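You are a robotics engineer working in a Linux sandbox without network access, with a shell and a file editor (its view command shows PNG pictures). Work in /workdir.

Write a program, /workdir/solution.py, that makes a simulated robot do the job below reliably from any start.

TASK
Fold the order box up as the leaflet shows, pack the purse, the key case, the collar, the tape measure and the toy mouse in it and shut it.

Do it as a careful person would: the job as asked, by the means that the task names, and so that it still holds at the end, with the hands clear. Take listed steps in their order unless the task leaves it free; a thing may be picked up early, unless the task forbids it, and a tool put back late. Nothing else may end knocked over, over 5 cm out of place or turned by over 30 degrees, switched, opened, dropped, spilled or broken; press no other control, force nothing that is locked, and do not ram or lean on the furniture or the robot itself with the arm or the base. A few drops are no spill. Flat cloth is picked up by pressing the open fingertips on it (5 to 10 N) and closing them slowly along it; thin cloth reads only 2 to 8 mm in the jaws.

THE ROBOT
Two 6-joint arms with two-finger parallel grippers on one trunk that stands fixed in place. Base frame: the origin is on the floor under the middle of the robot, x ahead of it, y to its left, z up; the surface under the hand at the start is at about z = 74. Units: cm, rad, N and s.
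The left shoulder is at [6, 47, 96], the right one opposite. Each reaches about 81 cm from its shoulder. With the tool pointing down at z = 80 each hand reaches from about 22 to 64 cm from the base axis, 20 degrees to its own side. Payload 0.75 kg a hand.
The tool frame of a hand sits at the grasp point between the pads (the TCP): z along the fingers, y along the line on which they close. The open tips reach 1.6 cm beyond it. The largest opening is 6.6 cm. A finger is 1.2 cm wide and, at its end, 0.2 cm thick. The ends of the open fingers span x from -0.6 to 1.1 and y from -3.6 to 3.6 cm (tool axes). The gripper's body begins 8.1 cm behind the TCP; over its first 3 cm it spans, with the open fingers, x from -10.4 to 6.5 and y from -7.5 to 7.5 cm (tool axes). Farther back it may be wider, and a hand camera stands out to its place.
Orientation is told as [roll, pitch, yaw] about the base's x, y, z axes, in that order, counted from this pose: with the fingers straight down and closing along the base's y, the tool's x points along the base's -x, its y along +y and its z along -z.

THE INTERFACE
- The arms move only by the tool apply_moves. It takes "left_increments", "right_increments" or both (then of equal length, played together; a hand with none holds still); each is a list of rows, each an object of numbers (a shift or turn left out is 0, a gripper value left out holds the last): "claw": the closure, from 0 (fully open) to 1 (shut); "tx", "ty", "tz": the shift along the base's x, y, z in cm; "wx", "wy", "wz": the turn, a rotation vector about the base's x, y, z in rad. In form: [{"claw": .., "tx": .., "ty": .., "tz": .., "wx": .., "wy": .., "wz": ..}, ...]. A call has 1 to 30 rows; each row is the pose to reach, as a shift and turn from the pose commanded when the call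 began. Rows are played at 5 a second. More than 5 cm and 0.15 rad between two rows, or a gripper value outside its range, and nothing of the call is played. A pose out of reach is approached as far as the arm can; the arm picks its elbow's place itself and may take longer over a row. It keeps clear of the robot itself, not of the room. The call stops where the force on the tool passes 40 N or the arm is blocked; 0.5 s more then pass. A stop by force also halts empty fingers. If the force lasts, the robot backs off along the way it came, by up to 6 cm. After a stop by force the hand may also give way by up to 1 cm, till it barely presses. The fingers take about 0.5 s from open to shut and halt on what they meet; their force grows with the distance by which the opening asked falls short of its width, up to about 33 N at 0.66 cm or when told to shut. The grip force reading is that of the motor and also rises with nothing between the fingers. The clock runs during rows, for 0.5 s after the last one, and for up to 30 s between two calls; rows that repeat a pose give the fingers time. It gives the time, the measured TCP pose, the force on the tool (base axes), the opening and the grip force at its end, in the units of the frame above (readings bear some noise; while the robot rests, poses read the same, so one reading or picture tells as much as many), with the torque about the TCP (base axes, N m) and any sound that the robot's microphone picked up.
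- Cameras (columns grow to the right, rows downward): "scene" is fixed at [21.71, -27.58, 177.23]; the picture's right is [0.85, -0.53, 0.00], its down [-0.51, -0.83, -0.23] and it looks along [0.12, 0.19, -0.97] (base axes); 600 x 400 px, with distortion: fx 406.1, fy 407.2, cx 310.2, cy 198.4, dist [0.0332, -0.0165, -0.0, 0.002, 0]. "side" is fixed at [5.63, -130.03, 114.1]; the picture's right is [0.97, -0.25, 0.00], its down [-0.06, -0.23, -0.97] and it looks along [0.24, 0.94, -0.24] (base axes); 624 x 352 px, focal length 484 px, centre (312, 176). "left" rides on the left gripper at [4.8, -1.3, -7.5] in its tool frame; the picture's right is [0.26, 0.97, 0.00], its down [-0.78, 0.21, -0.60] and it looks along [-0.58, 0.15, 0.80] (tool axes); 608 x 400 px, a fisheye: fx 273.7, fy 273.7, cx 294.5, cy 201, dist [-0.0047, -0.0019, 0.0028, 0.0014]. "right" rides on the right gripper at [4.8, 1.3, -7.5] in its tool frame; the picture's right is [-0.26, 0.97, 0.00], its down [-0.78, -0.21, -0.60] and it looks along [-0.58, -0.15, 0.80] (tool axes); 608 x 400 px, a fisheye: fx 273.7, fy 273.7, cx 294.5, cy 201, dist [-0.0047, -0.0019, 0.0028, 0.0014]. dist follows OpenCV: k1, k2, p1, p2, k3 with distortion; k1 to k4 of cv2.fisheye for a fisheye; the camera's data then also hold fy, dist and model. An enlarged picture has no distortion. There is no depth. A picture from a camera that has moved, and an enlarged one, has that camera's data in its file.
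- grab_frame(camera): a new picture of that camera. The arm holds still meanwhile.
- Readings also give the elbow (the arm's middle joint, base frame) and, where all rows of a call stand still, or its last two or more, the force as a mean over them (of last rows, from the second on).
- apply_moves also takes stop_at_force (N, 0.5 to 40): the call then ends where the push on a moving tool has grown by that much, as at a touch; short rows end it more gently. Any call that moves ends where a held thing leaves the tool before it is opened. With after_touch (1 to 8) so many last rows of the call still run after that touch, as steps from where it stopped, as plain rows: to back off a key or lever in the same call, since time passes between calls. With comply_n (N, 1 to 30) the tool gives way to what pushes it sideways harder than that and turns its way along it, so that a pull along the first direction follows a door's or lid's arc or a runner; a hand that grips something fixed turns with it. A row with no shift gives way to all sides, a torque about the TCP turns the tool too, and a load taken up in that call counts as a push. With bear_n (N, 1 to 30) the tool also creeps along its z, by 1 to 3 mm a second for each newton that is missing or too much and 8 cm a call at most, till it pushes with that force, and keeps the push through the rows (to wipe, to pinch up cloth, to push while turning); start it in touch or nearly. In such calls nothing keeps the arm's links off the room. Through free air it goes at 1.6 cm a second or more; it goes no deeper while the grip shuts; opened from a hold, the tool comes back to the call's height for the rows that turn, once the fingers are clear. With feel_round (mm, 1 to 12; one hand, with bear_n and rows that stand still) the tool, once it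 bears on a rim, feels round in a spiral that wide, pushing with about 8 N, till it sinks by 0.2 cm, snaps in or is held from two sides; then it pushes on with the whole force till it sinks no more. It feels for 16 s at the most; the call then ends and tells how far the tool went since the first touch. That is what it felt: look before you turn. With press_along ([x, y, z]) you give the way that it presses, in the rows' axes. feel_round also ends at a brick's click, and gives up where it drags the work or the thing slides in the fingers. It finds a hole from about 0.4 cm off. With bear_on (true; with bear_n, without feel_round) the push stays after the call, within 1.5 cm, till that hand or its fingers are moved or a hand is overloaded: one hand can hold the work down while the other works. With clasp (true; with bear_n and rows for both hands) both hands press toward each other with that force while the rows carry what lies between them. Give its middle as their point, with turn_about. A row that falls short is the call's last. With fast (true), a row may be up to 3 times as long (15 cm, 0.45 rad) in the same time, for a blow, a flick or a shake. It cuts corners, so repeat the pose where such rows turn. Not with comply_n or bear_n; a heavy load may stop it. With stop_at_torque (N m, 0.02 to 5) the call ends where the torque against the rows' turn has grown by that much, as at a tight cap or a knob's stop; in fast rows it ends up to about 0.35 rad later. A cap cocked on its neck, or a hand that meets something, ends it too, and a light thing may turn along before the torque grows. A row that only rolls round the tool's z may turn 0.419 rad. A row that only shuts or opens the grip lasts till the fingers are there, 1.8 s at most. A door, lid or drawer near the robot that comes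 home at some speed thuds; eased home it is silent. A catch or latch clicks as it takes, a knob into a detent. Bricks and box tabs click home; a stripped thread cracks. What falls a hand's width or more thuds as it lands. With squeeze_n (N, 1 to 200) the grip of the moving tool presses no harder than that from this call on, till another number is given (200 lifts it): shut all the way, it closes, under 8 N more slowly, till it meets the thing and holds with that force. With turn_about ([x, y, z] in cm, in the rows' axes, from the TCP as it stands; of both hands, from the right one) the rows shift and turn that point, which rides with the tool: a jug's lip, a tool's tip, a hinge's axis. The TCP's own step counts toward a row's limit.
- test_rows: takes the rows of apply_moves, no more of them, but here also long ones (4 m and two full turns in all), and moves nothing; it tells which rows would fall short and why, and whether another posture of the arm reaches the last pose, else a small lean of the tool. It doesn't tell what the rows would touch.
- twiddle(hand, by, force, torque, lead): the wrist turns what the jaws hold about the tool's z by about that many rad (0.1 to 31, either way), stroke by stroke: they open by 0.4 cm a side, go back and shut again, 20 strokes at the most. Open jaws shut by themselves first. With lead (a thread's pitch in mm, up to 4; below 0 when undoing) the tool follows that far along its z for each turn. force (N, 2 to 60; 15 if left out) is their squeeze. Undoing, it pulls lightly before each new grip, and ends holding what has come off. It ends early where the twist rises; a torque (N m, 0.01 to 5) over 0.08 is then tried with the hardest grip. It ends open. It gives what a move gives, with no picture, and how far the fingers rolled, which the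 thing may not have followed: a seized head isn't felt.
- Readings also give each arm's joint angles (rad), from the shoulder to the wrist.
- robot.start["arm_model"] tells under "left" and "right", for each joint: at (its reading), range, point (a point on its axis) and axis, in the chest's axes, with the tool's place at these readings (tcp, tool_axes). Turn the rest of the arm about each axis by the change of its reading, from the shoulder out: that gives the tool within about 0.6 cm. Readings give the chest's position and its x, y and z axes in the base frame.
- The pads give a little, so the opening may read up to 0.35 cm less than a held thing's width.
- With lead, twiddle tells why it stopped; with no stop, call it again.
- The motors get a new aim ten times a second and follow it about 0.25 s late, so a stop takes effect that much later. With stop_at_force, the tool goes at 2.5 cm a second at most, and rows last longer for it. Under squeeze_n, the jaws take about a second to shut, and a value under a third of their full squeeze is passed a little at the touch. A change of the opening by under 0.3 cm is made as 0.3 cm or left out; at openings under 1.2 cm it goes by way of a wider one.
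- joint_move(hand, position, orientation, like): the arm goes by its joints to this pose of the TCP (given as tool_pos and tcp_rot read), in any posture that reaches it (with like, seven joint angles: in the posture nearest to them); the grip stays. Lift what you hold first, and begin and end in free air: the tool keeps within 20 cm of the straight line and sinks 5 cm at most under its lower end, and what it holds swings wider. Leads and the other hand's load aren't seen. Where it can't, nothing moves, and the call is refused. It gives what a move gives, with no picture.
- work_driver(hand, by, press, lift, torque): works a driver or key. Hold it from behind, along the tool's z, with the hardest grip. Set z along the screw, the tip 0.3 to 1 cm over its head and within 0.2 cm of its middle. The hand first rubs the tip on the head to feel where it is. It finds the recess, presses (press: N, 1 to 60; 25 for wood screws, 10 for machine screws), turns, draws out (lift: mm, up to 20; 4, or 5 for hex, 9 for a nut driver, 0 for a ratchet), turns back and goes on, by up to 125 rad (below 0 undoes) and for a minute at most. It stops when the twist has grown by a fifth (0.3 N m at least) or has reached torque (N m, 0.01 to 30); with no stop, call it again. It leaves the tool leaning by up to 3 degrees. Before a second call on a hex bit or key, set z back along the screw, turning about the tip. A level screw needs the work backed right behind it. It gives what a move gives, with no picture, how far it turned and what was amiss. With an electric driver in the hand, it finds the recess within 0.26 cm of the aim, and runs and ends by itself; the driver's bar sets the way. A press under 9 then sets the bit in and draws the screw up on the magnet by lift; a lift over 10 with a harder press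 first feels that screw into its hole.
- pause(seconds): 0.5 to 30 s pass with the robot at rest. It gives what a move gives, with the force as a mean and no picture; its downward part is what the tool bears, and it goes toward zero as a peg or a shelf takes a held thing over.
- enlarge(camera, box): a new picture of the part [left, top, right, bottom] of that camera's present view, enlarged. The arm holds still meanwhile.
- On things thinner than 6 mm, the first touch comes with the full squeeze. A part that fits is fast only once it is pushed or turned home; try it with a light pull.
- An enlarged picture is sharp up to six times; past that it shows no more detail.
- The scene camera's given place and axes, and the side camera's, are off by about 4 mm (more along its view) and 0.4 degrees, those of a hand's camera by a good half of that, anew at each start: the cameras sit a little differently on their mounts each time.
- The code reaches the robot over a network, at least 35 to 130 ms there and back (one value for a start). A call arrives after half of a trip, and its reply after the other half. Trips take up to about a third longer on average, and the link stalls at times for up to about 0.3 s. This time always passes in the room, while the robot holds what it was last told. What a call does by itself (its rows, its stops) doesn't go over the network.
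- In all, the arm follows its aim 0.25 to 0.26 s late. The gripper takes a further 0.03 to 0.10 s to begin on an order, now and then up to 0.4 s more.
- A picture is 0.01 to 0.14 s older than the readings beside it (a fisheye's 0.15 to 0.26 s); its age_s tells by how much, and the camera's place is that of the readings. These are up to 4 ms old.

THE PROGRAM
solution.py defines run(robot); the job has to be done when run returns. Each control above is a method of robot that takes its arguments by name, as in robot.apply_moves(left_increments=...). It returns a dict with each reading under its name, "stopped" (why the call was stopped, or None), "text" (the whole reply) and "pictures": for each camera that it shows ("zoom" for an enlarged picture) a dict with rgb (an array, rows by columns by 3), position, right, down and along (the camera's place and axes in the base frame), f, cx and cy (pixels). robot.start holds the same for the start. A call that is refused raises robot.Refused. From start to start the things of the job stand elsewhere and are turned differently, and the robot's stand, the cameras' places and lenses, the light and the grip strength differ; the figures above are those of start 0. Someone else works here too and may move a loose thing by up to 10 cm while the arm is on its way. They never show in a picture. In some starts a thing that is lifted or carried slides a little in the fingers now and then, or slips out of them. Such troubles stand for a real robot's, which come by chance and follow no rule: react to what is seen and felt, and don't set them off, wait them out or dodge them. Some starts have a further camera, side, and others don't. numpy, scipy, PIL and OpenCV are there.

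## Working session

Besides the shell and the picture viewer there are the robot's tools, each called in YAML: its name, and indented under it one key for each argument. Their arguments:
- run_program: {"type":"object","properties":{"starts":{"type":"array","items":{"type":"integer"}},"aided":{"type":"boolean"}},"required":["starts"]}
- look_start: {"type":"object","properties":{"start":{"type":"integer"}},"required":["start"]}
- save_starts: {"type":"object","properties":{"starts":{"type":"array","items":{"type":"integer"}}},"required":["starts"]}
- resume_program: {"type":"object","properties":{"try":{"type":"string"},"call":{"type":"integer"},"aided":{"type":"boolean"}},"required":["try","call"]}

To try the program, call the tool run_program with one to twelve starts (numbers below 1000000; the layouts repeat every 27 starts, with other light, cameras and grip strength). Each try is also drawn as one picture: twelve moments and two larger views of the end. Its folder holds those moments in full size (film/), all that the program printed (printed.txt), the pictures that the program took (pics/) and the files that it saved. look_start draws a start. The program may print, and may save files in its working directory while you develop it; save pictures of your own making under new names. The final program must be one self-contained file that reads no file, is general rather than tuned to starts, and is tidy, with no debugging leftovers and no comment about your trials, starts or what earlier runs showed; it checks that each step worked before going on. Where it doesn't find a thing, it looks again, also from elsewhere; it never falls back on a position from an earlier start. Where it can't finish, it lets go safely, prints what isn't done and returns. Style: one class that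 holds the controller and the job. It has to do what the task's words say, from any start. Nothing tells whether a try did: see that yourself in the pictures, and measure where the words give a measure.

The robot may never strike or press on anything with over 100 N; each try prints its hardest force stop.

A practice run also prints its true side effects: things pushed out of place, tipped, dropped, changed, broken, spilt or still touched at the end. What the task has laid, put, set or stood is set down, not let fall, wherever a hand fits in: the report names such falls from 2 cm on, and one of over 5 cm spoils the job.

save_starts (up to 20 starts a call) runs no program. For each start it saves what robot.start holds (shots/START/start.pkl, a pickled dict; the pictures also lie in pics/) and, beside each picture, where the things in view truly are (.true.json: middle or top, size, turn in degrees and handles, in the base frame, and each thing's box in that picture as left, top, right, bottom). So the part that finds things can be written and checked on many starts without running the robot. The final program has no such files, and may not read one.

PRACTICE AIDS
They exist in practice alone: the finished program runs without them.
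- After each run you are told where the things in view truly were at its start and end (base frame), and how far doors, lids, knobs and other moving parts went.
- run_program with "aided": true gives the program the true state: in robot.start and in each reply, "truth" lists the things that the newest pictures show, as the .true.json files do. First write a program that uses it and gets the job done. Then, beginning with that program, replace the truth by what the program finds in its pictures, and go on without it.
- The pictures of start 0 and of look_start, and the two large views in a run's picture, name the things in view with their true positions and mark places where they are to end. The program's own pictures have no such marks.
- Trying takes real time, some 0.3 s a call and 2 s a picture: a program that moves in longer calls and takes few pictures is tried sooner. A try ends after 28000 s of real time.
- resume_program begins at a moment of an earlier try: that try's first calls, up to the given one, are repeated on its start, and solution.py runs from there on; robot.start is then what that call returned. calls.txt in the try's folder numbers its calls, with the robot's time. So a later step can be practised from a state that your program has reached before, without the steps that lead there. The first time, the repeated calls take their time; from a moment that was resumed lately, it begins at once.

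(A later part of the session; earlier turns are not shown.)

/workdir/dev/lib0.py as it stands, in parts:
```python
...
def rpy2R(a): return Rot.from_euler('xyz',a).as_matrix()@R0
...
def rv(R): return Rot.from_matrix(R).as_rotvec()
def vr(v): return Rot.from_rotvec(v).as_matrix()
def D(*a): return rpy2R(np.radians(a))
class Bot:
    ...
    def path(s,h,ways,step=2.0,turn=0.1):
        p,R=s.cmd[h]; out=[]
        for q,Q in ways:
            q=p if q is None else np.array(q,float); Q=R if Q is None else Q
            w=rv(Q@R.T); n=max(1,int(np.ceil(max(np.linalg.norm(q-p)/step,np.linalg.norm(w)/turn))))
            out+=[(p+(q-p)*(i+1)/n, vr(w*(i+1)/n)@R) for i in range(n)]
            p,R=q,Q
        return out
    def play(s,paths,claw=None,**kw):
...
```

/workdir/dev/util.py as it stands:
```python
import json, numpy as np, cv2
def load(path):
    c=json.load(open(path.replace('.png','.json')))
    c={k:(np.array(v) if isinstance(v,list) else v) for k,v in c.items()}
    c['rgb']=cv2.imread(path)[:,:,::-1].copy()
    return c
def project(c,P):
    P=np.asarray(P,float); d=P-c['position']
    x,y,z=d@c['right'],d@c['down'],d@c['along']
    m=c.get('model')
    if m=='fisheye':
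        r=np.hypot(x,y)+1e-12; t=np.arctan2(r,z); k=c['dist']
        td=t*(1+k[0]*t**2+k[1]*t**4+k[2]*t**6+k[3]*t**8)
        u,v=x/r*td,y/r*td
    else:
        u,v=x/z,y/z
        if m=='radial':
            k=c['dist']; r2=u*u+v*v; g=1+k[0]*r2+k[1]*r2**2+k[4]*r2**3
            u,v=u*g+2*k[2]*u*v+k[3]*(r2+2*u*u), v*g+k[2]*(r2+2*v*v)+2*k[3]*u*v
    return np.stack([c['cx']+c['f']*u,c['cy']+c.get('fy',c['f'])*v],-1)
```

run_program:
  starts: [25,4]

```text
start 25: the program ran to its end; ended at 243 s after 130 calls; force stops 0; side effects: none; picture: runs/006_start25/film.png
truly, at the start (base frame, cm): order box middle [49.9, -16.8, 74.1], turned -178.0 degrees; purse middle [44.3, 18.8, 74.9], turned -19.0 degrees; order box inside top [49.9, -17.0, 74.2], turned -178.0 degrees; key case middle [63.9, 16.6, 74.9], turned 19.0 degrees; collar middle [34.3, 2.0, 74.8], turned -112.0 degrees; tape measure middle [51.3, 10.4, 74.8], turned 132.0 degrees; toy mouse middle [61.8, 9.3, 74.9], turned 161.0 degrees; brass paw type middle [38.8, 25.0, 75.1], turned -90.0 degrees; brass e type middle [46.8, 25.0, 75.1], turned -90.0 degrees; brass h type middle [38.8, 30.5, 75.1], turned -90.0 degrees; brass s type middle [54.8, 25.0, 75.1], turned -90.0 degrees; order box right side middle [38.1, -17.3, 74.1], turned to 0.0 degrees (shut 90.0, open 0.0); order box right front ear middle [37.8, -6.1, 74.1], turned to -0.0 degrees (shut 90.0, open 0.0); thumb nut middle [38.8, 39.0, 74.8], turned -90.0 degrees; order box inner wall middle [49.3, 0.2, 74.1], turned to -0.0 degrees (shut 90.0, open 0.0); order box wall top middle [49.4, -2.7, 74.1], turned to -0.0 degrees (shut 90.0, open 0.0)
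truly, at the end (base frame, cm): order box middle [49.9, -16.8, 74.1], turned -178.0 degrees; purse middle [44.3, 18.8, 74.9], turned -19.0 degrees; order box inside top [49.9, -17.0, 74.2], turned -178.0 degrees; key case middle [63.9, 16.6, 74.9], turned 19.0 degrees; collar middle [34.3, 2.0, 74.8], turned -112.0 degrees; tape measure middle [51.3, 10.4, 74.8], turned 132.0 degrees; toy mouse middle [61.8, 9.3, 74.9], turned 161.0 degrees; order box right front ear middle [37.8, -6.1, 74.1], turned to -0.0 degrees (shut 90.0, open 0.0); order box right side middle [38.1, -17.3, 74.1], turned to 0.0 degrees (shut 90.0, open 0.0); brass h type middle [38.8, 30.5, 75.1], turned -90.0 degrees; thumb nut middle [38.8, 39.0, 74.8], turned -90.0 degrees; brass paw type middle [38.8, 25.0, 75.1], turned -90.0 degrees; order box front wall middle [49.5, -5.7, 74.1], turned to -0.0 degrees (shut 90.0, open 0.0); end stop middle [38.8, 48.2, 74.7], turned -90.0 degrees; order box wall top middle [49.4, -2.7, 74.1], turned to -0.0 degrees (shut 90.0, open 0.0); order box right back ear middle [38.6, -28.4, 74.1], turned to 0.0 degrees (shut 90.0, open 0.0)
truly, parts that move: order box right side turns from 90 (shut) to 0 (open) degrees: 0 at the start, 0 to 0 on the way, 0 at the end; order box right front ear turns from 90 (shut) to 0 (open) degrees: -0 at the start, -0 to -0 on the way, -0 at the end; order box inner wall turns from 90 (shut) to 0 (open) degrees: -0 at the start, -0 to -0 on the way, -0 at the end; order box wall top turns from 90 (shut) to 0 (open) degrees: -0 at the start, -0 to -0 on the way, -0 at the end; order box right lid wing turns from 90 (shut) to 0 (open) degrees: 0 at the start, 0 to 0 on the way, 0 at the end; order box lid flap turns from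 90 (shut) to 0 (open) degrees: 0 at the start, 0 to 0 on the way, 0 at the end; order box lid turns from 90 (shut) to 0 (open) degrees: 0 at the start, 0 to 0 on the way, 0 at the end; order box right back ear turns from 90 (shut) to 0 (open) degrees: 0 at the start, 0 to 0 on the way, 0 at the end

start 4: the program ran to its end; ended at 286 s after 130 calls; force stops 0; side effects: none; picture: runs/006_start4/film.png
truly, at the start (base frame, cm): order box middle [42.6, -7.2, 74.1], turned 177.0 degrees; purse middle [69.6, 16.9, 74.9], turned -94.0 degrees; order box inside top [42.6, -7.3, 74.2], turned 177.0 degrees; key case middle [57.1, 29.5, 74.9], turned 137.0 degrees; collar middle [30.9, 17.4, 74.8], turned 144.0 degrees; tape measure middle [48.4, 18.5, 74.8], turned -140.0 degrees; toy mouse middle [58.8, 14.4, 74.9], turned -17.0 degrees; brass paw type middle [33.8, 30.0, 75.1], turned -90.0 degrees; brass e type middle [41.8, 30.0, 75.1], turned -90.0 degrees; brass h type middle [33.8, 35.5, 75.1], turned -90.0 degrees; brass s type middle [49.8, 30.0, 75.1], turned -90.0 degrees; order box right side middle [30.8, -6.6, 74.1], turned to 0.0 degrees (shut 90.0, open 0.0); thumb nut middle [33.8, 44.0, 74.8], turned -90.0 degrees; order box right front ear middle [31.4, 4.5, 74.1], turned to -0.0 degrees (shut 90.0, open 0.0); order box front wall middle [43.2, 4.0, 74.1], turned to -0.0 degrees (shut 90.0, open 0.0); order box wall top middle [43.3, 6.9, 74.1], turned to -0.0 degrees (shut 90.0, open 0.0)
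truly, at the end (base frame, cm): order box middle [42.6, -7.2, 74.1], turned 177.0 degrees; purse middle [69.6, 16.9, 74.9], turned -94.0 degrees; order box inside top [42.6, -7.3, 74.2], turned 177.0 degrees; key case middle [57.1, 29.5, 74.9], turned 137.0 degrees; collar middle [30.9, 17.4, 74.8], turned 144.0 degrees; tape measure middle [48.4, 18.5, 74.8], turned -140.0 degrees; toy mouse middle [58.8, 14.4, 74.9], turned -17.0 degrees; end stop middle [33.8, 53.2, 74.7], turned -90.0 degrees; type holder middle [47.8, 49.5, 76.0], turned -90.0 degrees; thumb nut middle [33.8, 44.0, 74.8], turned -90.0 degrees; order box right side middle [30.8, -6.6, 74.1], turned to 0.0 degrees (shut 90.0, open 0.0); order box right front ear middle [31.4, 4.5, 74.1], turned to -0.0 degrees (shut 90.0, open 0.0); brass h type middle [33.8, 35.5, 75.1], turned -90.0 degrees; order box right back ear middle [30.3, -17.7, 74.1], turned to 0.0 degrees (shut 90.0, open 0.0); brass e type middle [41.8, 30.0, 75.1], turned -90.0 degrees; order box front wall middle [43.2, 4.0, 74.1], turned to -0.0 degrees (shut 90.0, open 0.0)
truly, parts that move: order box right side turns from 90 (shut) to 0 (open) degrees: 0 at the start, 0 to 0 on the way, 0 at the end; order box right front ear turns from 90 (shut) to 0 (open) degrees: -0 at the start, -0 to -0 on the way, -0 at the end; order box front wall turns from 90 (shut) to 0 (open) degrees: -0 at the start, -0 to -0 on the way, -0 at the end; order box wall top turns from 90 (shut) to 0 (open) degrees: -0 at the start, -0 to -0 on the way, -0 at the end; order box inner wall turns from 90 (shut) to 0 (open) degrees: -0 at the start, -0 to -0 on the way, -0 at the end; order box lid flap turns from 90 (shut) to 0 (open) degrees: 0 at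 the start, 0 to 0 on the way, 0 at the end; order box lid turns from 90 (shut) to 0 (open) degrees: 0 at the start, 0 to 0 on the way, 0 at the end; order box left front ear turns from 90 (shut) to 0 (open) degrees: -0 at the start, -0 to -0 on the way, -0 at the end
```

```bash
cd /workdir; ls runs/*/log.pkl; tail -3 runs/006*/calls.txt
```

```text
runs/006_start25/log.pkl
runs/006_start4/log.pkltail: option used in invalid context -- 3
```

```bash
cd /workdir; cat > dev/kin.py <<'EOF'
import pickle, numpy as np
from scipy.spatial.transform import Rotation as Rot
np.set_printoptions(precision=3, suppress=True, linewidth=170)
exec(open('/workdir/dev/lib0.py').read().split('class Bot')[0])
np.set_printoptions(precision=3, suppress=True, linewidth=170)
IDX=[0,1,3,4,5,6]
class Kin:
    def __init__(s,m,chest):
        s.at=np.array(m['at'])[IDX]; s.P=np.array(m['point'])[IDX]+chest; s.A=np.array(m['axis'])[IDX]
        s.A/=np.linalg.norm(s.A,axis=1)[:,None]
        s.tcp=np.array(m['tcp'])+chest; u,_,v=np.linalg.svd(np.array(m['tool_axes']).T); s.R=u@v
    def fk(s,q):
        R=np.eye(3); t=np.zeros(3); P=[];A=[]
        for i in range(6):
            p=R@s.P[i]+t; a=R@s.A[i]; P.append(p);A.append(a)
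            Q=vr(a*(q[i]-s.at[i])); R=Q@R; t=Q@(t-p)+p
        p=R@s.tcp+t; P=np.array(P);A=np.array(A)
        return p,R@s.R,np.vstack([np.cross(A,p-P).T,A.T]),P,A
    def ik(s,p,R,q):
        q=np.array(q,float)
        for _ in range(20):
            a,B,J,_,_=s.fk(q); e=np.r_[p-a,rv(R@B.T)]
            if np.abs(e).max()<1e-5: break
            q+=np.linalg.solve(J,e)
        return q
if __name__=='__main__':
  import cv2
  for run in ('006_start25','006_start4'):
    am,log=pickle.load(open(f'/workdir/runs/{run}/log.pkl','rb'))
    for h in ('left','right'):
        k=Kin(am[h],np.array([0,0,96.]))
        Q=np.array([np.array(l['r'][h+'_joint angles'])[IDX] for l in log])
        E=[];QC=[];G=[]
        for q,l in zip(Q,log):
            p,R,J,P,A=k.fk(q); E.append(np.r_[p-l['r'][h+'_tool_pos'],rv(R@rpy2R(l['r'][h+'_tcp_rot']).T)])
            QC.append(k.ik(*l['cmd'][h],q))
            pts=[(P[1]+P[2])/2,(P[2]+P[4])/2,(P[4]+p)/2]
            g=lambda j,c:np.cross(c-P[j],[0,0,-1])@A[j]
            G.append([[g(j,pts[0])*(j<=1),g(j,pts[1])*(j<=2),g(j,pts[2])*(j<=4)] for j in range(6)])
        E=np.array(E);QC=np.array(QC);G=np.array(G)
        print(run,h,'fk err mean',E.mean(0),'sd',E.std(0))
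        D_=Q-QC; dq=np.diff(Q,axis=0); D_=D_[1:];G=G[1:]
        for j in range(6):
            ok=np.abs(dq[:,j])>0.004; sg=np.sign(dq[ok,j]); g=(G[ok,j]@[0.8,0.9,1.0])/100
            X=np.c_[np.ones(ok.sum()),sg,g,sg*np.abs(g)]
            if j in(0,5): X=X[:,:2]
            c=np.linalg.lstsq(X,D_[ok,j],rcond=None)[0]; res=D_[ok,j]-X@c
            print(' j',j,ok.sum(),'coef mrad',c*1000,'res sd',res.std()*1000,'med',np.median(np.abs(res))*1000,'g',g.min().round(2),g.max().round(2),'range',D_[:,j].min().round(3),D_[:,j].max().round(3))
        if h=='right' and run=='006_start25':
            im=np.full((500,1500,3),255,np.uint8)
            for j in range(6):
                x0=125+250*j; cv2.line(im,(x0,0),(x0,500),(200,200,200)); cv2.line(im,(x0-120,250),(x0+120,250),(200,200,200))
                for i,(a,b_) in enumerate(zip(dq[:,j],D_[:,j])): cv2.circle(im,(int(x0+np.clip(a*1000,-115,115)),int(250-b_*8000)),2,(0,0,255) if i%5==0 else (255,0,0),-1)
            cv2.imwrite('/workdir/dev/v.png',im)
EOF
python3 dev/kin.py
```

```text
006_start25 left fk err mean [-0.008 -0.001 -0.002 -0.     0.    -0.   ] sd [0.03  0.022 0.034 0.001 0.001 0.001]
 j 0 107 coef mrad [-4440.148 -4317.659] res sd 39918.05410329678 med 1671.4340523685744 g 0.0 0.0 range -411.642 31.267
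 j 1 99 coef mrad [-4719.148 -2891.265 11405.059  6945.531] res sd 20903.023124686555 med 2642.7241417326736 g 0.25 1.14 range -12.575 590.618
 j 2 114 coef mrad [  99103.834  -77580.22  -289579.051  227189.913] res sd 115323.78004533805 med 12146.156327959488 g 0.28 0.47 range -1193.257 27.736
 j 3 118 coef mrad [   9125.668   12227.798  250360.933 -389156.775] res sd 62861.00420929369 med 3775.5737704838507 g -0.07 0.04 range -401.451 474.76
 j 4 120 coef mrad [   5800.224   11841.301  -65451.27  -356739.717] res sd 59793.92486804153 med 7489.555582658195 g -0.08 0.03 range -147.998 575.189
 j 5 120 coef mrad [-6443.081 -5719.256] res sd 55816.749700445376 med 1155.0911152429744 g 0.0 0.0 range -394.022 197.689
006_start25 right fk err mean [ 0.004 -0.008 -0.004 -0.    -0.    -0.   ] sd [0.026 0.028 0.03  0.001 0.001 0.001]
 j 0 106 coef mrad [18979.07   2884.316] res sd 212237.13774150476 med 21579.23767061399 g 0.0 0.0 range -857.119 1842.119
 j 1 99 coef mrad [-3025.476  6695.002   771.679 -8617.288] res sd 35355.76925102474 med 4585.729963632309 g 0.35 1.13 range -171.065 165.081
 j 2 110 coef mrad [-4052.208  3550.958  9551.062 -8745.378] res sd 44487.505219425824 med 1369.0841536440153 g 0.09 0.46 range -315.095 261.288
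 j 3 118 coef mrad [ -172486.508   205349.469  2801106.076 -3452630.612] res sd 1186115.8021568574 med 93470.22965822295 g -0.04 0.09 range -13004.261 624.637
 j 4 120 coef mrad [  -530.072 -16081.41  513124.626 890360.026] res sd 107949.28248940434 med 12897.229649585586 g -0.1 0.05 range -825.364 204.742
 j 5 117 coef mrad [95500.683 84929.504] res sd 1130312.4545649881 med 166778.50701400085 g 0.0 0.0 range -1755.689 12116.429
006_start4 left fk err mean [-0.005 -0.005 -0.001 -0.    -0.    -0.   ] sd [0.031 0.026 0.034 0.001 0.001 0.001]
 j 0 121 coef mrad [  -75.467 -1292.188] res sd 10796.206622209313 med 1325.1447371161346 g 0.0 0.0 range -60.731 68.736
 j 1 99 coef mrad [ 486.243 -825.894 -795.284 2764.757] res sd 24684.237632206914 med 1049.5582334520543 g 0.14 1.12 range -194.988 98.891
 j 2 119 coef mrad [ -7714.07  -65610.202  17810.962 180287.352] res sd 59544.071021369484 med 9420.89944181119 g 0.3 0.47 range -218.373 554.694
 j 3 119 coef mrad [   23383.953    33129.613   522970.175 -1246101.669] res sd 170519.74304017983 med 31035.234040511063 g -0.06 0.06 range -140.837 1729.059
 j 4 122 coef mrad [  -4584.792   -2134.228 -133396.774   41078.99 ] res sd 27751.542674232824 med 4032.978045795774 g -0.06 0.05 range -216.819 69.396
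 j 5 123 coef mrad [-14224.569  22697.137] res sd 173855.712621555 med 36460.808594744434 g 0.0 0.0 range -1768.869 377.26
006_start4 right fk err mean [ 0.004  0.    -0.014 -0.     0.     0.   ] sd [0.026 0.025 0.033 0.001 0.001 0.001]
 j 0 115 coef mrad [1204.837  611.427] res sd 15488.776052633466 med 1750.367606245903 g 0.0 0.0 range -74.216 125.804
 j 1 110 coef mrad [ 10140.693  -9936.454 -25223.884  22715.028] res sd 43983.959783501785 med 2885.2975110069965 g 0.16 1.12 range -443.84 81.702
 j 2 119 coef mrad [-40932.352  22063.024  92119.681 -54870.562] res sd 27413.30690715887 med 3079.2867724307557 g 0.37 0.5 range -163.658 898.62
 j 3 119 coef mrad [ -8196.771 -21183.61  336402.779 226338.898] res sd 128497.5519044776 med 18959.26074600783 g -0.07 0.07 range -1201.856 734.996
 j 4 126 coef mrad [-3367.056 -6102.218 80237.243 98885.229] res sd 43891.06957671209 med 2646.7240807282683 g -0.03 0.08 range -451.96 136.871
 j 5 128 coef mrad [-2292.3   -3481.968] res sd 73894.69279844336 med 5918.538212323349 g 0.0 0.0 range -706.752 400.514
```

View /workdir/dev/v.png

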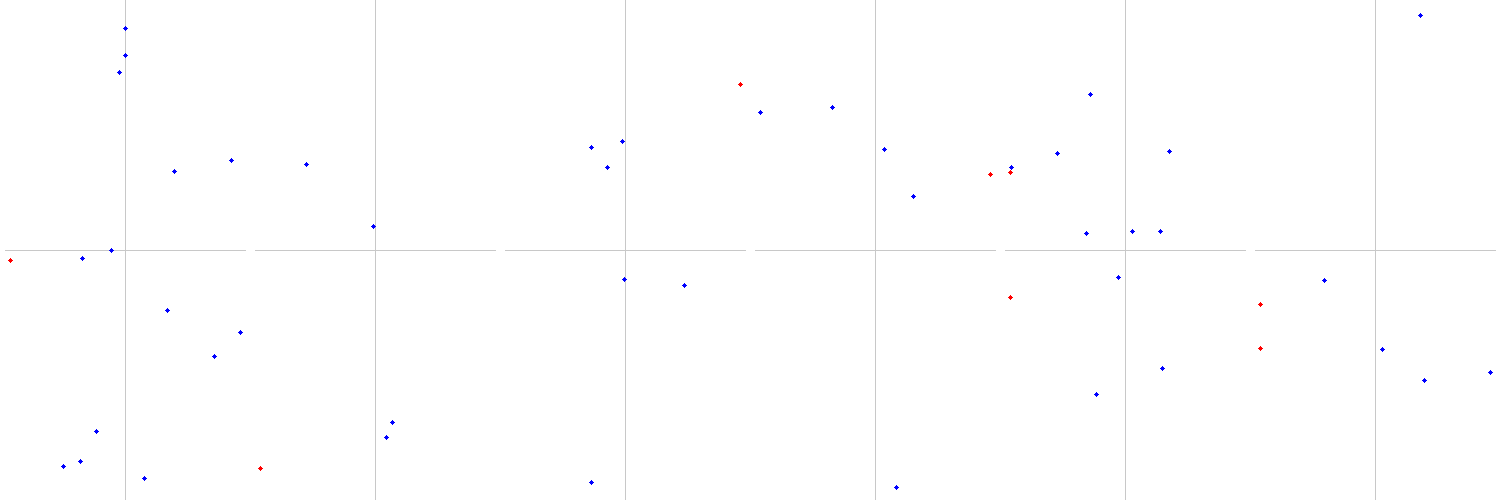

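```bash
cd /workdir; python3 - <<'EOF'
import sys; sys.path.insert(0,'dev')
from kin import *
am,log=pickle.load(open(f'/workdir/runs/006_start4/log.pkl','rb'))
for i,l in enumerate(log[:46]):
    if i%5 not in(1,):continue
    s=''
    for h in('left','right'):
        p,R=l['cmd'][h]; s+=f"{p.round(0)} {(np.array(l['r'][h+'_tool_pos'])-p).round(1)} {np.degrees(rv(rpy2R(l['r'][h+'_tcp_rot'])@R.T)).round(0)} | "
    print(i,s,[ (k,v) for k,v in l['r'].items() if not k.startswith(('left_','right_','chest')) and 'allow' not in k])
EOF
```

```text
1 [38.  8. 91.] [-0.1  0.2 -0. ] [ 1. -1. -0.] | [ 41. -47.  90.] [-0.5  0.1  1. ] [ 1. -1.  0.] |  [('stopped', None), ('time', 3.8)]
6 [40. 51. 92.] [-0.9 -8.8 -0.2] [ 5.  2. 11.] | [47. -9. 96.] [-0.3 -3.6  0.4] [-1. -2. -6.] |  [('stopped', None), ('time', 13.1), ('right hand out of reach, approached as far as the arm can', 'row 12 (row 12: the arm is stretched; short by 0.5 cm and 0.017 rad)')]
11 [ 30. -11.  93.] [ 1.  -0.6 -1.2] [8. 3. 4.] | [ 44. -46.  96.] [-3.9 -2.9  3.1] [-3. -6. -8.] |  [('stopped', None), ('time', 22.9), ('left hand out of reach, approached as far as the arm can', 'row 20 (row 20: the arm is stretched; short by 1.9 cm and 0.035 rad)')]
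16 [36. 49. 94.] [-0.9 -0.7 -0.8] [ 3. -0.  8.] | [35. 16. 96.] [-3.4 -6.3  3.8] [-11.  -3.  -4.] |  [('stopped', None), ('time', 33.7), ('right hand out of reach, approached as far as the arm can', 'row 20 (row 20: the arm is stretched; short by 0.4 cm and 0.0 rad)')]
21 [25. -8. 92.] [-0.5  0.3 -1.1] [ 7. -3.  5.] | [ 49. -54.  91.] [-7.2  8.4  4.6] [-9.  2. -2.] |  [('stopped', None), ('time', 44.2), ('left hand out of reach, approached as far as the arm can', 'row 19 (row 19: the arm is stretched; short by 0.7 cm and 0.017 rad)')]
26 [31. 49. 90.] [-1.  -0.  -0.5] [ 2. -1.  8.] | [27. 14. 96.] [-2.2 -2.7  3.5] [  0. -10. -15.] |  [('stopped', None), ('time', 55.6), ('right hand out of reach, approached as far as the arm can', 'row 22 (row 22: the arm is stretched; short by 3.1 cm and 0.07 rad)')]
31 [30. -2. 94.] [-0.8  2.1 -1.9] [  8. -10.  12.] | [ 36. -51. 100.] [-2.2 -6.   5.6] [ -6.  -2. -27.] |  [('stopped', None), ('time', 66.3)]
36 [41. 47. 92.] [-1.1  1.7 -1.6] [  8. -14.   5.] | [ 34. -10.  99.] [-1.9 -6.5  5.6] [-14. -16. -19.] |  [('stopped', None), ('time', 76.2)]
41 [33.  1. 93.] [-0.8  2.3 -1.8] [17.  0.  6.] | [ 33. -46.  95.] [-1.9 -6.3  5.5] [ -8. -11. -24.] |  [('stopped', None), ('time', 86.8)]
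```

```bash
cd /workdir; python3 - <<'EOF'
import json,pickle,numpy as np,sys,cv2
sys.path.insert(0,'dev')
from util import *
ref={'brass paw type':(28.8,25),'brass e type':(36.8,25),'brass h type':(28.8,30.5),'brass s type':(44.8,25),'thumb nut':(28.8,39)}
for i in range(27):
    th={}
    for c in ['scene','right','left','side']:
        for x in json.load(open(f'shots/{i}/pics/000_{c}.true.json'))['things']: th.setdefault(x['name'],x)
    o=[np.array(th[k]['centre'][:2])-ref[k] for k in ref if k in th]
    o=o[0].round(1) if o else None
    print(i,o,(np.array(th['order box']['centre'][:2])-o).round(1),round(th['order box']['yaw']%360-180),end=' ; ')
ims=[]
for i,z in ((0,74),(25,74),(2,74),(6,74),(25,82),(2,82)):
    c=load(f'shots/{i}/pics/000_scene.png'); s=5
    Y,X=np.meshgrid(np.arange(55,-65,-1/s),np.arange(90,0,-1/s))
    uv=project(c,np.stack([X,Y,X*0+z],-1)).astype(np.float32)
    im=cv2.remap(c['rgb'][:,:,::-1].copy(),uv[...,0],uv[...,1],cv2.INTER_LINEAR)
    for x in range(10,90,10): cv2.line(im,(0,(90-x)*s),(600,(90-x)*s),(0,0,255),1); cv2.putText(im,str(x),(0,(90-x)*s),0,0.4,(0,255,255))
    for y in range(-60,55,10): cv2.line(im,((55-y)*s,440),((55-y)*s,450),(0,0,255),1); cv2.putText(im,str(y),((55-y)*s-10,435),0,0.4,(0,255,255))
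    ims.append(im)
cv2.imwrite('dev/v.png',np.vstack([np.hstack(ims[:3]),np.hstack(ims[3:])]))
EOF
cat > dev/e2.py <<'EOF'
import pickle
def run(robot):
    b=Bot(robot); rng=np.random.default_rng(1); log=[]
    def rec():
        log.append({'cmd':dict(b.cmd),'r':{k:v for k,v in b.r.items() if k not in('pictures','truth','text')}})
    rec()
    def ok(h,p,R): return 30<np.linalg.norm(p-20*R[:,2]-[6,47 if h=='left' else -47,96])<57
    for i in range(22):
        T={}
        for h,sg in (('left',1),('right',-1)):
            while 1:
                p=np.array([rng.uniform(28,50),sg*rng.uniform(14,35),rng.uniform(84,94)])
                if i%2==0 and h=='left': p[1]=rng.uniform(-15,10); 
                if i%2==1 and h=='right': p[1]=rng.uniform(-15,10)
                if i%2==0 and h=='right': p[1]=rng.uniform(-50,-42); p[0]=rng.uniform(30,50)
                if i%2==1 and h=='left': p[1]=rng.uniform(40,50); p[0]=rng.uniform(30,40)
                T[h]=(p,D(-sg*rng.uniform(-5,45),rng.uniform(-30,10),0)@vr([0,0,rng.uniform(-1,1)]))
                if ok(h,*T[h]): break
        b.play({h:b.path(h,[T[h]],3,0.12) for h in T}); rec()
        for j in range(3):
            for h in T:
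                while 1:
                    T[h]=(b.cmd[h][0]+rng.normal(0,1.2,3),vr(rng.normal(0,0.06,3))@b.cmd[h][1])
                    if ok(h,*T[h]): break
            b.play({h:b.path(h,[T[h]],0.6,0.03) for h in T}); rec()
    pickle.dump((robot.start['arm_model'],log),open('log.pkl','wb'))
EOF
cat dev/lib0.py dev/e2.py > solution.py
```

```text
0 [0. 0.] [ 34.2 -14.9] -20 ; 1 [5. 5.] [ 36.8 -18.6] -8 ; 2 [  0. -10.] [31. -4.] -2 ; 3 [0. 5.] [ 45.4 -21.3] -22 ; 4 [5. 5.] [ 37.6 -12.2] -3 ; 5 [5. 0.] [ 36.1 -21.2] 21 ; 6 [ 0. 10.] [ 42.3 -12.1] -26 ; 7 [ 0. -5.] [ 34.5 -11.6] -17 ; 8 [ 0. -5.] [ 35.6 -21.8] 31 ; Traceback (most recent call last):
  File "<stdin>", line 11, in <module>
TypeError: unsupported operand type(s) for -: 'float' and 'NoneType'
```

View /workdir/dev/v.png

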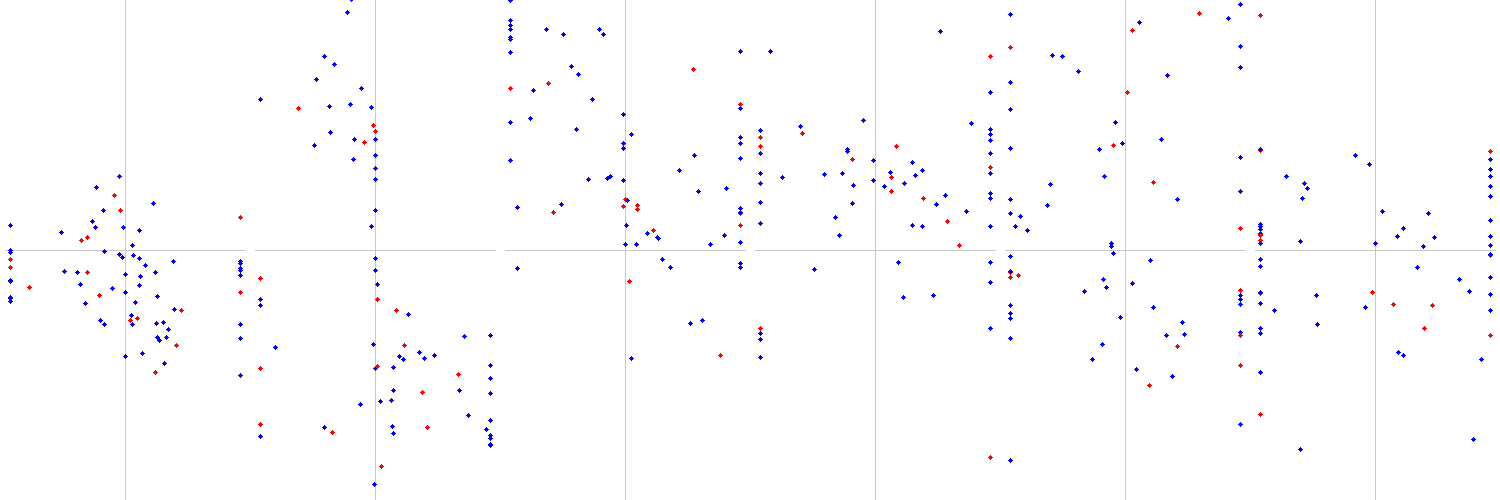

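run_program:
  starts: [25,4]

```text
start 25: the program ran to its end; ended at 186 s after 88 calls; force stops 0; side effects: none; picture: runs/007_start25/film.png
truly, at the start (base frame, cm): order box middle [49.9, -16.8, 74.1], turned -178.0 degrees; purse middle [44.3, 18.8, 74.9], turned -19.0 degrees; order box inside top [49.9, -17.0, 74.2], turned -178.0 degrees; key case middle [63.9, 16.6, 74.9], turned 19.0 degrees; collar middle [34.3, 2.0, 74.8], turned -112.0 degrees; tape measure middle [51.3, 10.4, 74.8], turned 132.0 degrees; toy mouse middle [61.8, 9.3, 74.9], turned 161.0 degrees; brass paw type middle [38.8, 25.0, 75.1], turned -90.0 degrees; brass e type middle [46.8, 25.0, 75.1], turned -90.0 degrees; brass h type middle [38.8, 30.5, 75.1], turned -90.0 degrees; brass s type middle [54.8, 25.0, 75.1], turned -90.0 degrees; order box right side middle [38.1, -17.3, 74.1], turned to 0.0 degrees (shut 90.0, open 0.0); order box right front ear middle [37.8, -6.1, 74.1], turned to -0.0 degrees (shut 90.0, open 0.0); thumb nut middle [38.8, 39.0, 74.8], turned -90.0 degrees; order box inner wall middle [49.3, 0.2, 74.1], turned to -0.0 degrees (shut 90.0, open 0.0); order box wall top middle [49.4, -2.7, 74.1], turned to -0.0 degrees (shut 90.0, open 0.0)
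truly, at the end (base frame, cm): order box middle [49.9, -16.8, 74.1], turned -178.0 degrees; purse middle [44.3, 18.8, 74.9], turned -19.0 degrees; order box inside top [49.9, -17.0, 74.2], turned -178.0 degrees; key case middle [63.9, 16.6, 74.9], turned 19.0 degrees; collar middle [34.3, 2.0, 74.8], turned -112.0 degrees; tape measure middle [51.3, 10.4, 74.8], turned 132.0 degrees; toy mouse middle [61.8, 9.3, 74.9], turned 161.0 degrees; brass paw type middle [38.8, 25.0, 75.1], turned -90.0 degrees; brass e type middle [46.8, 25.0, 75.1], turned -90.0 degrees; brass h type middle [38.8, 30.5, 75.1], turned -90.0 degrees; order box right side middle [38.1, -17.3, 74.1], turned to 0.0 degrees (shut 90.0, open 0.0); brass s type middle [54.8, 25.0, 75.1], turned -90.0 degrees; order box right front ear middle [37.8, -6.1, 74.1], turned to -0.0 degrees (shut 90.0, open 0.0); thumb nut middle [38.8, 39.0, 74.8], turned -90.0 degrees; order box right back ear middle [38.6, -28.4, 74.1], turned to 0.0 degrees (shut 90.0, open 0.0); order box front wall middle [49.5, -5.7, 74.1], turned to -0.0 degrees (shut 90.0, open 0.0)
truly, parts that move: order box right side turns from 90 (shut) to 0 (open) degrees: 0 at the start, 0 to 0 on the way, 0 at the end; order box right front ear turns from 90 (shut) to 0 (open) degrees: -0 at the start, -0 to -0 on the way, -0 at the end; order box inner wall turns from 90 (shut) to 0 (open) degrees: -0 at the start, -0 to -0 on the way, -0 at the end; order box wall top turns from 90 (shut) to 0 (open) degrees: -0 at the start, -0 to -0 on the way, -0 at the end; order box right lid wing turns from 90 (shut) to 0 (open) degrees: 0 at the start, 0 to 0 on the way, 0 at the end; order box lid turns from 90 (shut) to 0 (open) degrees: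 0 at the start, 0 to 0 on the way, 0 at the end; order box lid flap turns from 90 (shut) to 0 (open) degrees: 0 at the start, 0 to 0 on the way, 0 at the end; order box right back ear turns from 90 (shut) to 0 (open) degrees: 0 at the start, 0 to 0 on the way, 0 at the end

start 4: the program ran to its end; ended at 186 s after 88 calls; force stops 0; side effects: none; picture: runs/007_start4/film.png
truly, at the start (base frame, cm): order box middle [42.6, -7.2, 74.1], turned 177.0 degrees; purse middle [69.6, 16.9, 74.9], turned -94.0 degrees; order box inside top [42.6, -7.3, 74.2], turned 177.0 degrees; key case middle [57.1, 29.5, 74.9], turned 137.0 degrees; collar middle [30.9, 17.4, 74.8], turned 144.0 degrees; tape measure middle [48.4, 18.5, 74.8], turned -140.0 degrees; toy mouse middle [58.8, 14.4, 74.9], turned -17.0 degrees; brass paw type middle [33.8, 30.0, 75.1], turned -90.0 degrees; brass e type middle [41.8, 30.0, 75.1], turned -90.0 degrees; brass h type middle [33.8, 35.5, 75.1], turned -90.0 degrees; brass s type middle [49.8, 30.0, 75.1], turned -90.0 degrees; order box right side middle [30.8, -6.6, 74.1], turned to 0.0 degrees (shut 90.0, open 0.0); thumb nut middle [33.8, 44.0, 74.8], turned -90.0 degrees; order box right front ear middle [31.4, 4.5, 74.1], turned to -0.0 degrees (shut 90.0, open 0.0); order box front wall middle [43.2, 4.0, 74.1], turned to -0.0 degrees (shut 90.0, open 0.0); order box wall top middle [43.3, 6.9, 74.1], turned to -0.0 degrees (shut 90.0, open 0.0)
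truly, at the end (base frame, cm): order box middle [42.6, -7.2, 74.1], turned 177.0 degrees; purse middle [69.6, 16.9, 74.9], turned -94.0 degrees; order box inside top [42.6, -7.3, 74.2], turned 177.0 degrees; key case middle [57.1, 29.5, 74.9], turned 137.0 degrees; collar middle [30.9, 17.4, 74.8], turned 144.0 degrees; tape measure middle [48.4, 18.5, 74.8], turned -140.0 degrees; toy mouse middle [58.8, 14.4, 74.9], turned -17.0 degrees; brass e type middle [41.8, 30.0, 75.1], turned -90.0 degrees; brass paw type middle [33.8, 30.0, 75.1], turned -90.0 degrees; brass s type middle [49.8, 30.0, 75.1], turned -90.0 degrees; order box inner wall middle [43.5, 9.8, 74.1], turned to -0.0 degrees (shut 90.0, open 0.0); order box right back ear middle [30.3, -17.7, 74.1], turned to 0.0 degrees (shut 90.0, open 0.0); order box right side middle [30.8, -6.6, 74.1], turned to 0.0 degrees (shut 90.0, open 0.0); brass h type middle [33.8, 35.5, 75.1], turned -90.0 degrees; order box wall top middle [43.3, 6.9, 74.1], turned to -0.0 degrees (shut 90.0, open 0.0); order box back wall middle [42.0, -18.4, 74.1], turned to -0.0 degrees (shut 90.0, open 0.0)
truly, parts that move: order box right side turns from 90 (shut) to 0 (open) degrees: 0 at the start, 0 to 0 on the way, 0 at the end; order box right front ear turns from 90 (shut) to 0 (open) degrees: -0 at the start, -0 to -0 on the way, -0 at the end; order box front wall turns from 90 (shut) to 0 (open) degrees: -0 at the start, -0 to -0 on the way, -0 at the end; order box wall top turns from 90 (shut) to 0 (open) degrees: -0 at the start, -0 to -0 on the way, -0 at the end; order box lid flap turns from 90 (shut) to 0 (open) degrees: 0 at the start, 0 to 0 on the way, 0 at the end; order box inner wall turns from 90 (shut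) to 0 (open) degrees: -0 at the start, -0 to -0 on the way, -0 at the end; order box lid turns from 90 (shut) to 0 (open) degrees: 0 at the start, 0 to 0 on the way, 0 at the end; order box left front ear turns from 90 (shut) to 0 (open) degrees: -0 at the start, -0 to -0 on the way, -0 at the end
```

```bash
cd /workdir; sed -i "s/006_start/007_start/g" dev/kin.py; python3 dev/kin.py
```

```text
007_start25 left fk err mean [-0.003 -0.    -0.006  0.     0.    -0.   ] sd [0.029 0.028 0.034 0.001 0.001 0.001]
 j 0 76 coef mrad [ 1499.971 -1473.933] res sd 11807.987419546866 med 1095.904204563076 g 0.0 0.0 range -2.0 104.45
 j 1 72 coef mrad [ -982.684   889.342  2741.235 -2624.341] res sd 5497.155933382198 med 35.415625452347996 g 0.44 1.2 range -0.027 47.777
 j 2 81 coef mrad [  514.787   347.368 -2062.012 -1644.368] res sd 1726.7923668434692 med 162.46455399847287 g 0.27 0.51 range -15.498 0.148
 j 3 84 coef mrad [ -39278.118 -102725.928 -556976.663 3025496.209] res sd 340061.5703385195 med 48509.723450911064 g -0.05 0.05 range -3187.644 403.748
 j 4 84 coef mrad [  203.574  -258.849 -9623.073  2280.974] res sd 1655.9881731100797 med 254.0304602645505 g -0.07 0.06 range -1.473 14.121
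 j 5 83 coef mrad [ 39937.22  -41866.066] res sd 346632.52095136116 med 3339.7223043380072 g 0.0 0.0 range -392.25 3198.146
007_start25 right fk err mean [ 0.003  0.002 -0.005 -0.    -0.     0.   ] sd [0.027 0.025 0.032 0.001 0.001 0.001]
 j 0 82 coef mrad [456.684 521.19 ] res sd 3794.2614800984093 med 977.961323544523 g 0.0 0.0 range -1.324 33.274
 j 1 71 coef mrad [ -978.406   946.123  1306.145 -1275.021] res sd 1072.6518732020375 med 21.860028460400915 g 0.42 1.03 range -9.236 1.059
 j 2 78 coef mrad [-188.207  191.293  597.058 -420.98 ] res sd 539.2207293556551 med 59.89783163694991 g 0.3 0.45 range -2.918 9.28
 j 3 86 coef mrad [   577.775    137.472 -59484.182 -72405.373] res sd 13100.517361916747 med 645.894998386503 g -0.06 0.02 range -0.114 121.067
 j 4 85 coef mrad [ -111.357   244.729  2113.471 -3478.71 ] res sd 841.1614885138449 med 136.2341557206563 g -0.05 0.07 range -6.037 0.255
 j 5 86 coef mrad [654.629 722.497] res sd 9948.586798711727 med 1367.5330088513692 g 0.0 0.0 range -20.389 90.415
007_start4 left fk err mean [-0.001 -0.008  0.005 -0.    -0.    -0.   ] sd [0.029 0.025 0.032 0.001 0.001 0.001]
 j 0 77 coef mrad [ 939.85  -914.297] res sd 6826.321445871662 med 169.37417492466233 g 0.0 0.0 range -33.466 60.766
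 j 1 71 coef mrad [ -775.41    690.406  1923.316 -1812.77 ] res sd 2441.012560554483 med 35.82993159100323 g 0.43 1.2 range -13.108 19.719
 j 2 81 coef mrad [ 276.835  111.185 -863.389 -453.585] res sd 298.606250274345 med 34.63182634800263 g 0.27 0.51 range -3.103 0.15
 j 3 85 coef mrad [  -902.304  -2523.495 -10696.245  73887.754] res sd 6461.711864629567 med 1259.4087120131464 g -0.05 0.05 range -62.995 1.34
 j 4 84 coef mrad [ -397.366 -1335.459 -4893.624 31006.134] res sd 2775.3247169767756 med 640.7375836740631 g -0.07 0.06 range -65.047 2.758
 j 5 87 coef mrad [1252.098 -663.141] res sd 7130.115403757821 med 655.0981737901176 g 0.0 0.0 range -32.032 62.69
007_start4 right fk err mean [-0.002  0.014 -0.011  0.     0.     0.   ] sd [0.027 0.022 0.03  0.001 0.001 0.001]
 j 0 84 coef mrad [325.74  357.573] res sd 3294.783016527127 med 684.3595904656626 g 0.0 0.0 range -1.329 30.108
 j 1 68 coef mrad [ 723.918 -751.853 -981.371  997.616] res sd 852.3028264275537 med 26.79733507533722 g 0.42 1.02 range -0.793 5.699
 j 2 80 coef mrad [-456.489  -37.186 1224.627  109.215] res sd 384.96355350468286 med 46.05825785590867 g 0.3 0.46 range -2.923 1.064
 j 3 86 coef mrad [  105.888    68.983 -2955.865  4469.095] res sd 1479.512133619589 med 209.56053294458982 g -0.06 0.02 range -1.653 13.177
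 j 4 84 coef mrad [  -5.694  -16.518  742.759 1720.395] res sd 633.4209170629475 med 38.6542751631445 g -0.05 0.07 range -5.188 2.315
 j 5 85 coef mrad [-162.621  151.531] res sd 862.7325499412019 med 270.34747360550296 g 0.0 0.0 range -7.19 1.905
```

```bash
cd /workdir; python3 - <<'EOF'
import sys; sys.path.insert(0,'dev')
from kin import *
am,log=pickle.load(open(f'/workdir/runs/007_start4/log.pkl','rb'))
for i,l in enumerate(log):
    if i%4 not in(1,):continue
    s=''
    for h in('left','right'):
        p,R=l['cmd'][h]; s+=f"{p.round(0)} {(np.array(l['r'][h+'_tool_pos'])-p).round(1)} {np.degrees(rv(rpy2R(l['r'][h+'_tcp_rot'])@R.T)).round(0)} | "
    print(i,s,[ (k,v) for k,v in l['r'].items() if not k.startswith(('left_','right_','chest','time','stopped')) and 'allow' not in k])
EOF
python3 - <<'EOF'
import json,pickle,numpy as np,sys,cv2
sys.path.insert(0,'dev')
from util import *
ref={'brass paw type':(28.8,25),'brass e type':(36.8,25),'brass h type':(28.8,30.5),'brass s type':(44.8,25),'thumb nut':(28.8,39)}
for i in range(27):
    th={}
    for c in ['scene','right','left','side']:
        for x in json.load(open(f'shots/{i}/pics/000_{c}.true.json'))['things']: th.setdefault(x['name'],x)
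    o=[np.array(th[k]['centre'][:2])-ref[k] for k in ref if k in th]
    if not o: continue
    o=o[0].round(1)
    print(i,o,(np.array(th['order box']['centre'][:2])-o).round(1),round(th['order box']['yaw']%360-180),end=' ; ')
ims=[]
for i,z in ((0,74),(25,74),(2,74),(6,74),(25,82),(2,82)):
    c=load(f'shots/{i}/pics/000_scene.png'); s=5
    Y,X=np.meshgrid(np.arange(55,-65,-1/s),np.arange(90,0,-1/s))
    uv=project(c,np.stack([X,Y,X*0+z],-1)).astype(np.float32)
    im=cv2.remap(c['rgb'][:,:,::-1].copy(),uv[...,0],uv[...,1],cv2.INTER_LINEAR)
    for x in range(10,90,10): cv2.line(im,(0,(90-x)*s),(600,(90-x)*s),(0,0,255),1); cv2.putText(im,str(x),(0,(90-x)*s),0,0.4,(0,255,255))
    for y in range(-60,55,10): cv2.line(im,((55-y)*s,440),((55-y)*s,450),(0,0,255),1); cv2.putText(im,str(y),((55-y)*s-10,435),0,0.4,(0,255,255))
    ims.append(im)
cv2.imwrite('dev/v.png',np.vstack([np.hstack(ims[:3]),np.hstack(ims[3:])]))
EOF
```

```text
1 [39.  9. 85.] [-0.3  0.3 -0.1] [-0.  0. -0.] | [ 41. -44.  84.] [-0.3  0.2  1.1] [1. 0. 0.] |  []
5 [39. 41. 86.] [-0.3 -0.1  0.2] [-0. -0.  1.] | [34.  3. 90.] [-0.3 -0.7  0.3] [0. 1. 0.] |  []
9 [34.  4. 87.] [-0.   0.4  0. ] [-0. -0.  0.] | [ 47. -45.  89.] [-0.4  0.1  0.8] [ 2. -0.  0.] |  []
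13 [39. 44. 87.] [-0.4 -0.2  0.3] [-1. -0.  1.] | [36. -5. 88.] [-0.2 -0.5  0.6] [ 1. -0.  0.] |  []
17 [41.  2. 86.] [-0.3  0.7 -0.2] [ 0.  1. -0.] | [ 49. -42.  89.] [-0.3 -0.   0.7] [ 0. -1. -1.] |  []
21 [39. 48. 92.] [-0.2 -0.3  0.2] [ 0. -1.  0.] | [29.  1. 94.] [-0.2 -0.6  0.6] [-0. -0. -1.] |  []
25 [46.  5. 85.] [-0.3  0.4 -0.2] [-0.  1.  0.] | [ 47. -50.  92.] [-0.4  0.2  0.8] [ 1. -0. -1.] |  []
29 [31. 40. 90.] [-0.1 -0.1 -0.1] [-1.  1.  0.] | [39. -2. 88.] [-0.3 -0.4  0.5] [1. 0. 0.] |  []
33 [35.  2. 87.] [-0.1  0.4 -0. ] [-0.  0.  0.] | [ 37. -45.  88.] [-0.6  0.2  0.5] [2. 1. 0.] |  []
37 [39. 45. 88.] [-0.1 -0.2 -0.5] [-1.  1.  0.] | [45. -6. 89.] [-0.3 -0.3  0.4] [ 0. -0. -1.] |  []
41 [ 34. -10.  92.] [-0.1  0.5 -0.4] [ 0. -0.  0.] | [ 32. -47.  90.] [-0.2  0.   0.5] [ 1. -0. -1.] |  []
45 [35. 49. 93.] [-0.2 -0.3  0.4] [-0. -1.  1.] | [ 44. -12.  85.] [-0.4 -0.4  0.6] [ 1.  0. -0.] |  []
49 [49.  8. 93.] [-0.2  0.2 -0.3] [ 0. -0. -0.] | [ 31. -45.  93.] [-0.4  0.1  0.3] [ 1.  1. -1.] |  []
53 [33. 47. 89.] [-0.1 -0.2  0.3] [-0. -0.  1.] | [29. -7. 86.] [-0.2 -0.4  0.8] [ 1.  0. -1.] |  []
57 [33. -2. 90.] [-0.1  0.4 -0.2] [ 0. -0.  0.] | [ 48. -42.  90.] [-0.4  0.1  0.7] [ 1. -0. -1.] |  []
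61 [33. 46. 85.] [-0.3 -0.3  0.3] [-1. -0.  0.] | [34. -8. 92.] [-0.1 -0.4  0.7] [ 1.  0. -0.] |  []
65 [36.  8. 91.] [-0.1  0.4 -0.1] [ 0. -0.  0.] | [ 47. -46.  92.] [-0.4  0.2  0.8] [1. 1. 0.] |  []
69 [40. 44. 88.] [-0.3 -0.2  0.3] [-1.  1.  0.] | [ 33. -11.  85.] [-0.3 -0.6  0.8] [ 0. -1. -0.] |  []
73 [37. -2. 85.] [-0.2  0.5 -0.2] [1. 0. 1.] | [ 43. -46.  88.] [-0.4  0.1  0.9] [1. 0. 0.] |  []
77 [39. 47. 90.] [ -1.9 -47.2  -4.1] [-47.   7.  50.] | [32.  8. 85.] [  7.8 -49.4   4.8] [ 12.  23. -32.] |  [('left hand out of reach, approached as far as the arm can', "row 2 (row 2: the arm can't take that pose from this posture; short by 1.7 cm and 0.052 rad)")]
81 [38. -3. 87.] [  0.1 -17.2  -1.1] [-37.   3.  55.] | [ 37. -47.  85.] [  5.3 -16.8   5.7] [ -9. -19.  10.] |  [('left hand out of reach, approached as far as the arm can', 'row 9 (row 9: joint 2 at its end (1 is at the shoulder); short by 2.1 cm and 0.017 rad)')]
85 [40. 42. 93.] [ -0.8 -17.9  -1.1] [-20. -16.  61.] | [30.  5. 90.] [  5.  -17.5   5.1] [  7. -16.  14.] |  []
0 [0. 0.] [ 34.2 -14.9] -20 ; 1 [5. 5.] [ 36.8 -18.6] -8 ; 2 [  0. -10.] [31. -4.] -2 ; 3 [0. 5.] [ 45.4 -21.3] -22 ; 4 [5. 5.] [ 37.6 -12.2] -3 ; 5 [5. 0.] [ 36.1 -21.2] 21 ; 6 [ 0. 10.] [ 42.3 -12.1] -26 ; 7 [ 0. -5.] [ 34.5 -11.6] -17 ; 8 [ 0. -5.] [ 35.6 -21.8] 31 ; 10 [ 0. -5.] [39.5 -5.9] -14 ; 11 [0. 0.] [ 42.  -13.2] -6 ; 12 [5. 5.] [ 43.  -16.8] 1 ; 13 [0. 0.] [ 38.3 -12.3] -23 ; 14 [10.  5.] [ 37.9 -22.3] 6 ; 15 [ 0. 10.] [ 39.4 -23.5] -20 ; 17 [5. 5.] [ 31.7 -17. ] -1 ; 18 [0. 0.] [ 37.7 -15. ] 26 ; 19 [ 5. -5.] [ 35.3 -10.5] 4 ; 20 [0. 5.] [45.4 -5. ] 7 ; 21 [5. 5.] [ 38.3 -16.5] -14 ; 22 [5. 0.] [33.1 -2.8] 3 ; 23 [ 0. 10.] [ 45.  -11.7] 0 ; 24 [0. 0.] [ 36.3 -14.3] -3 ; 25 [10.  0.] [ 39.9 -16.8] 2 ; 
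```

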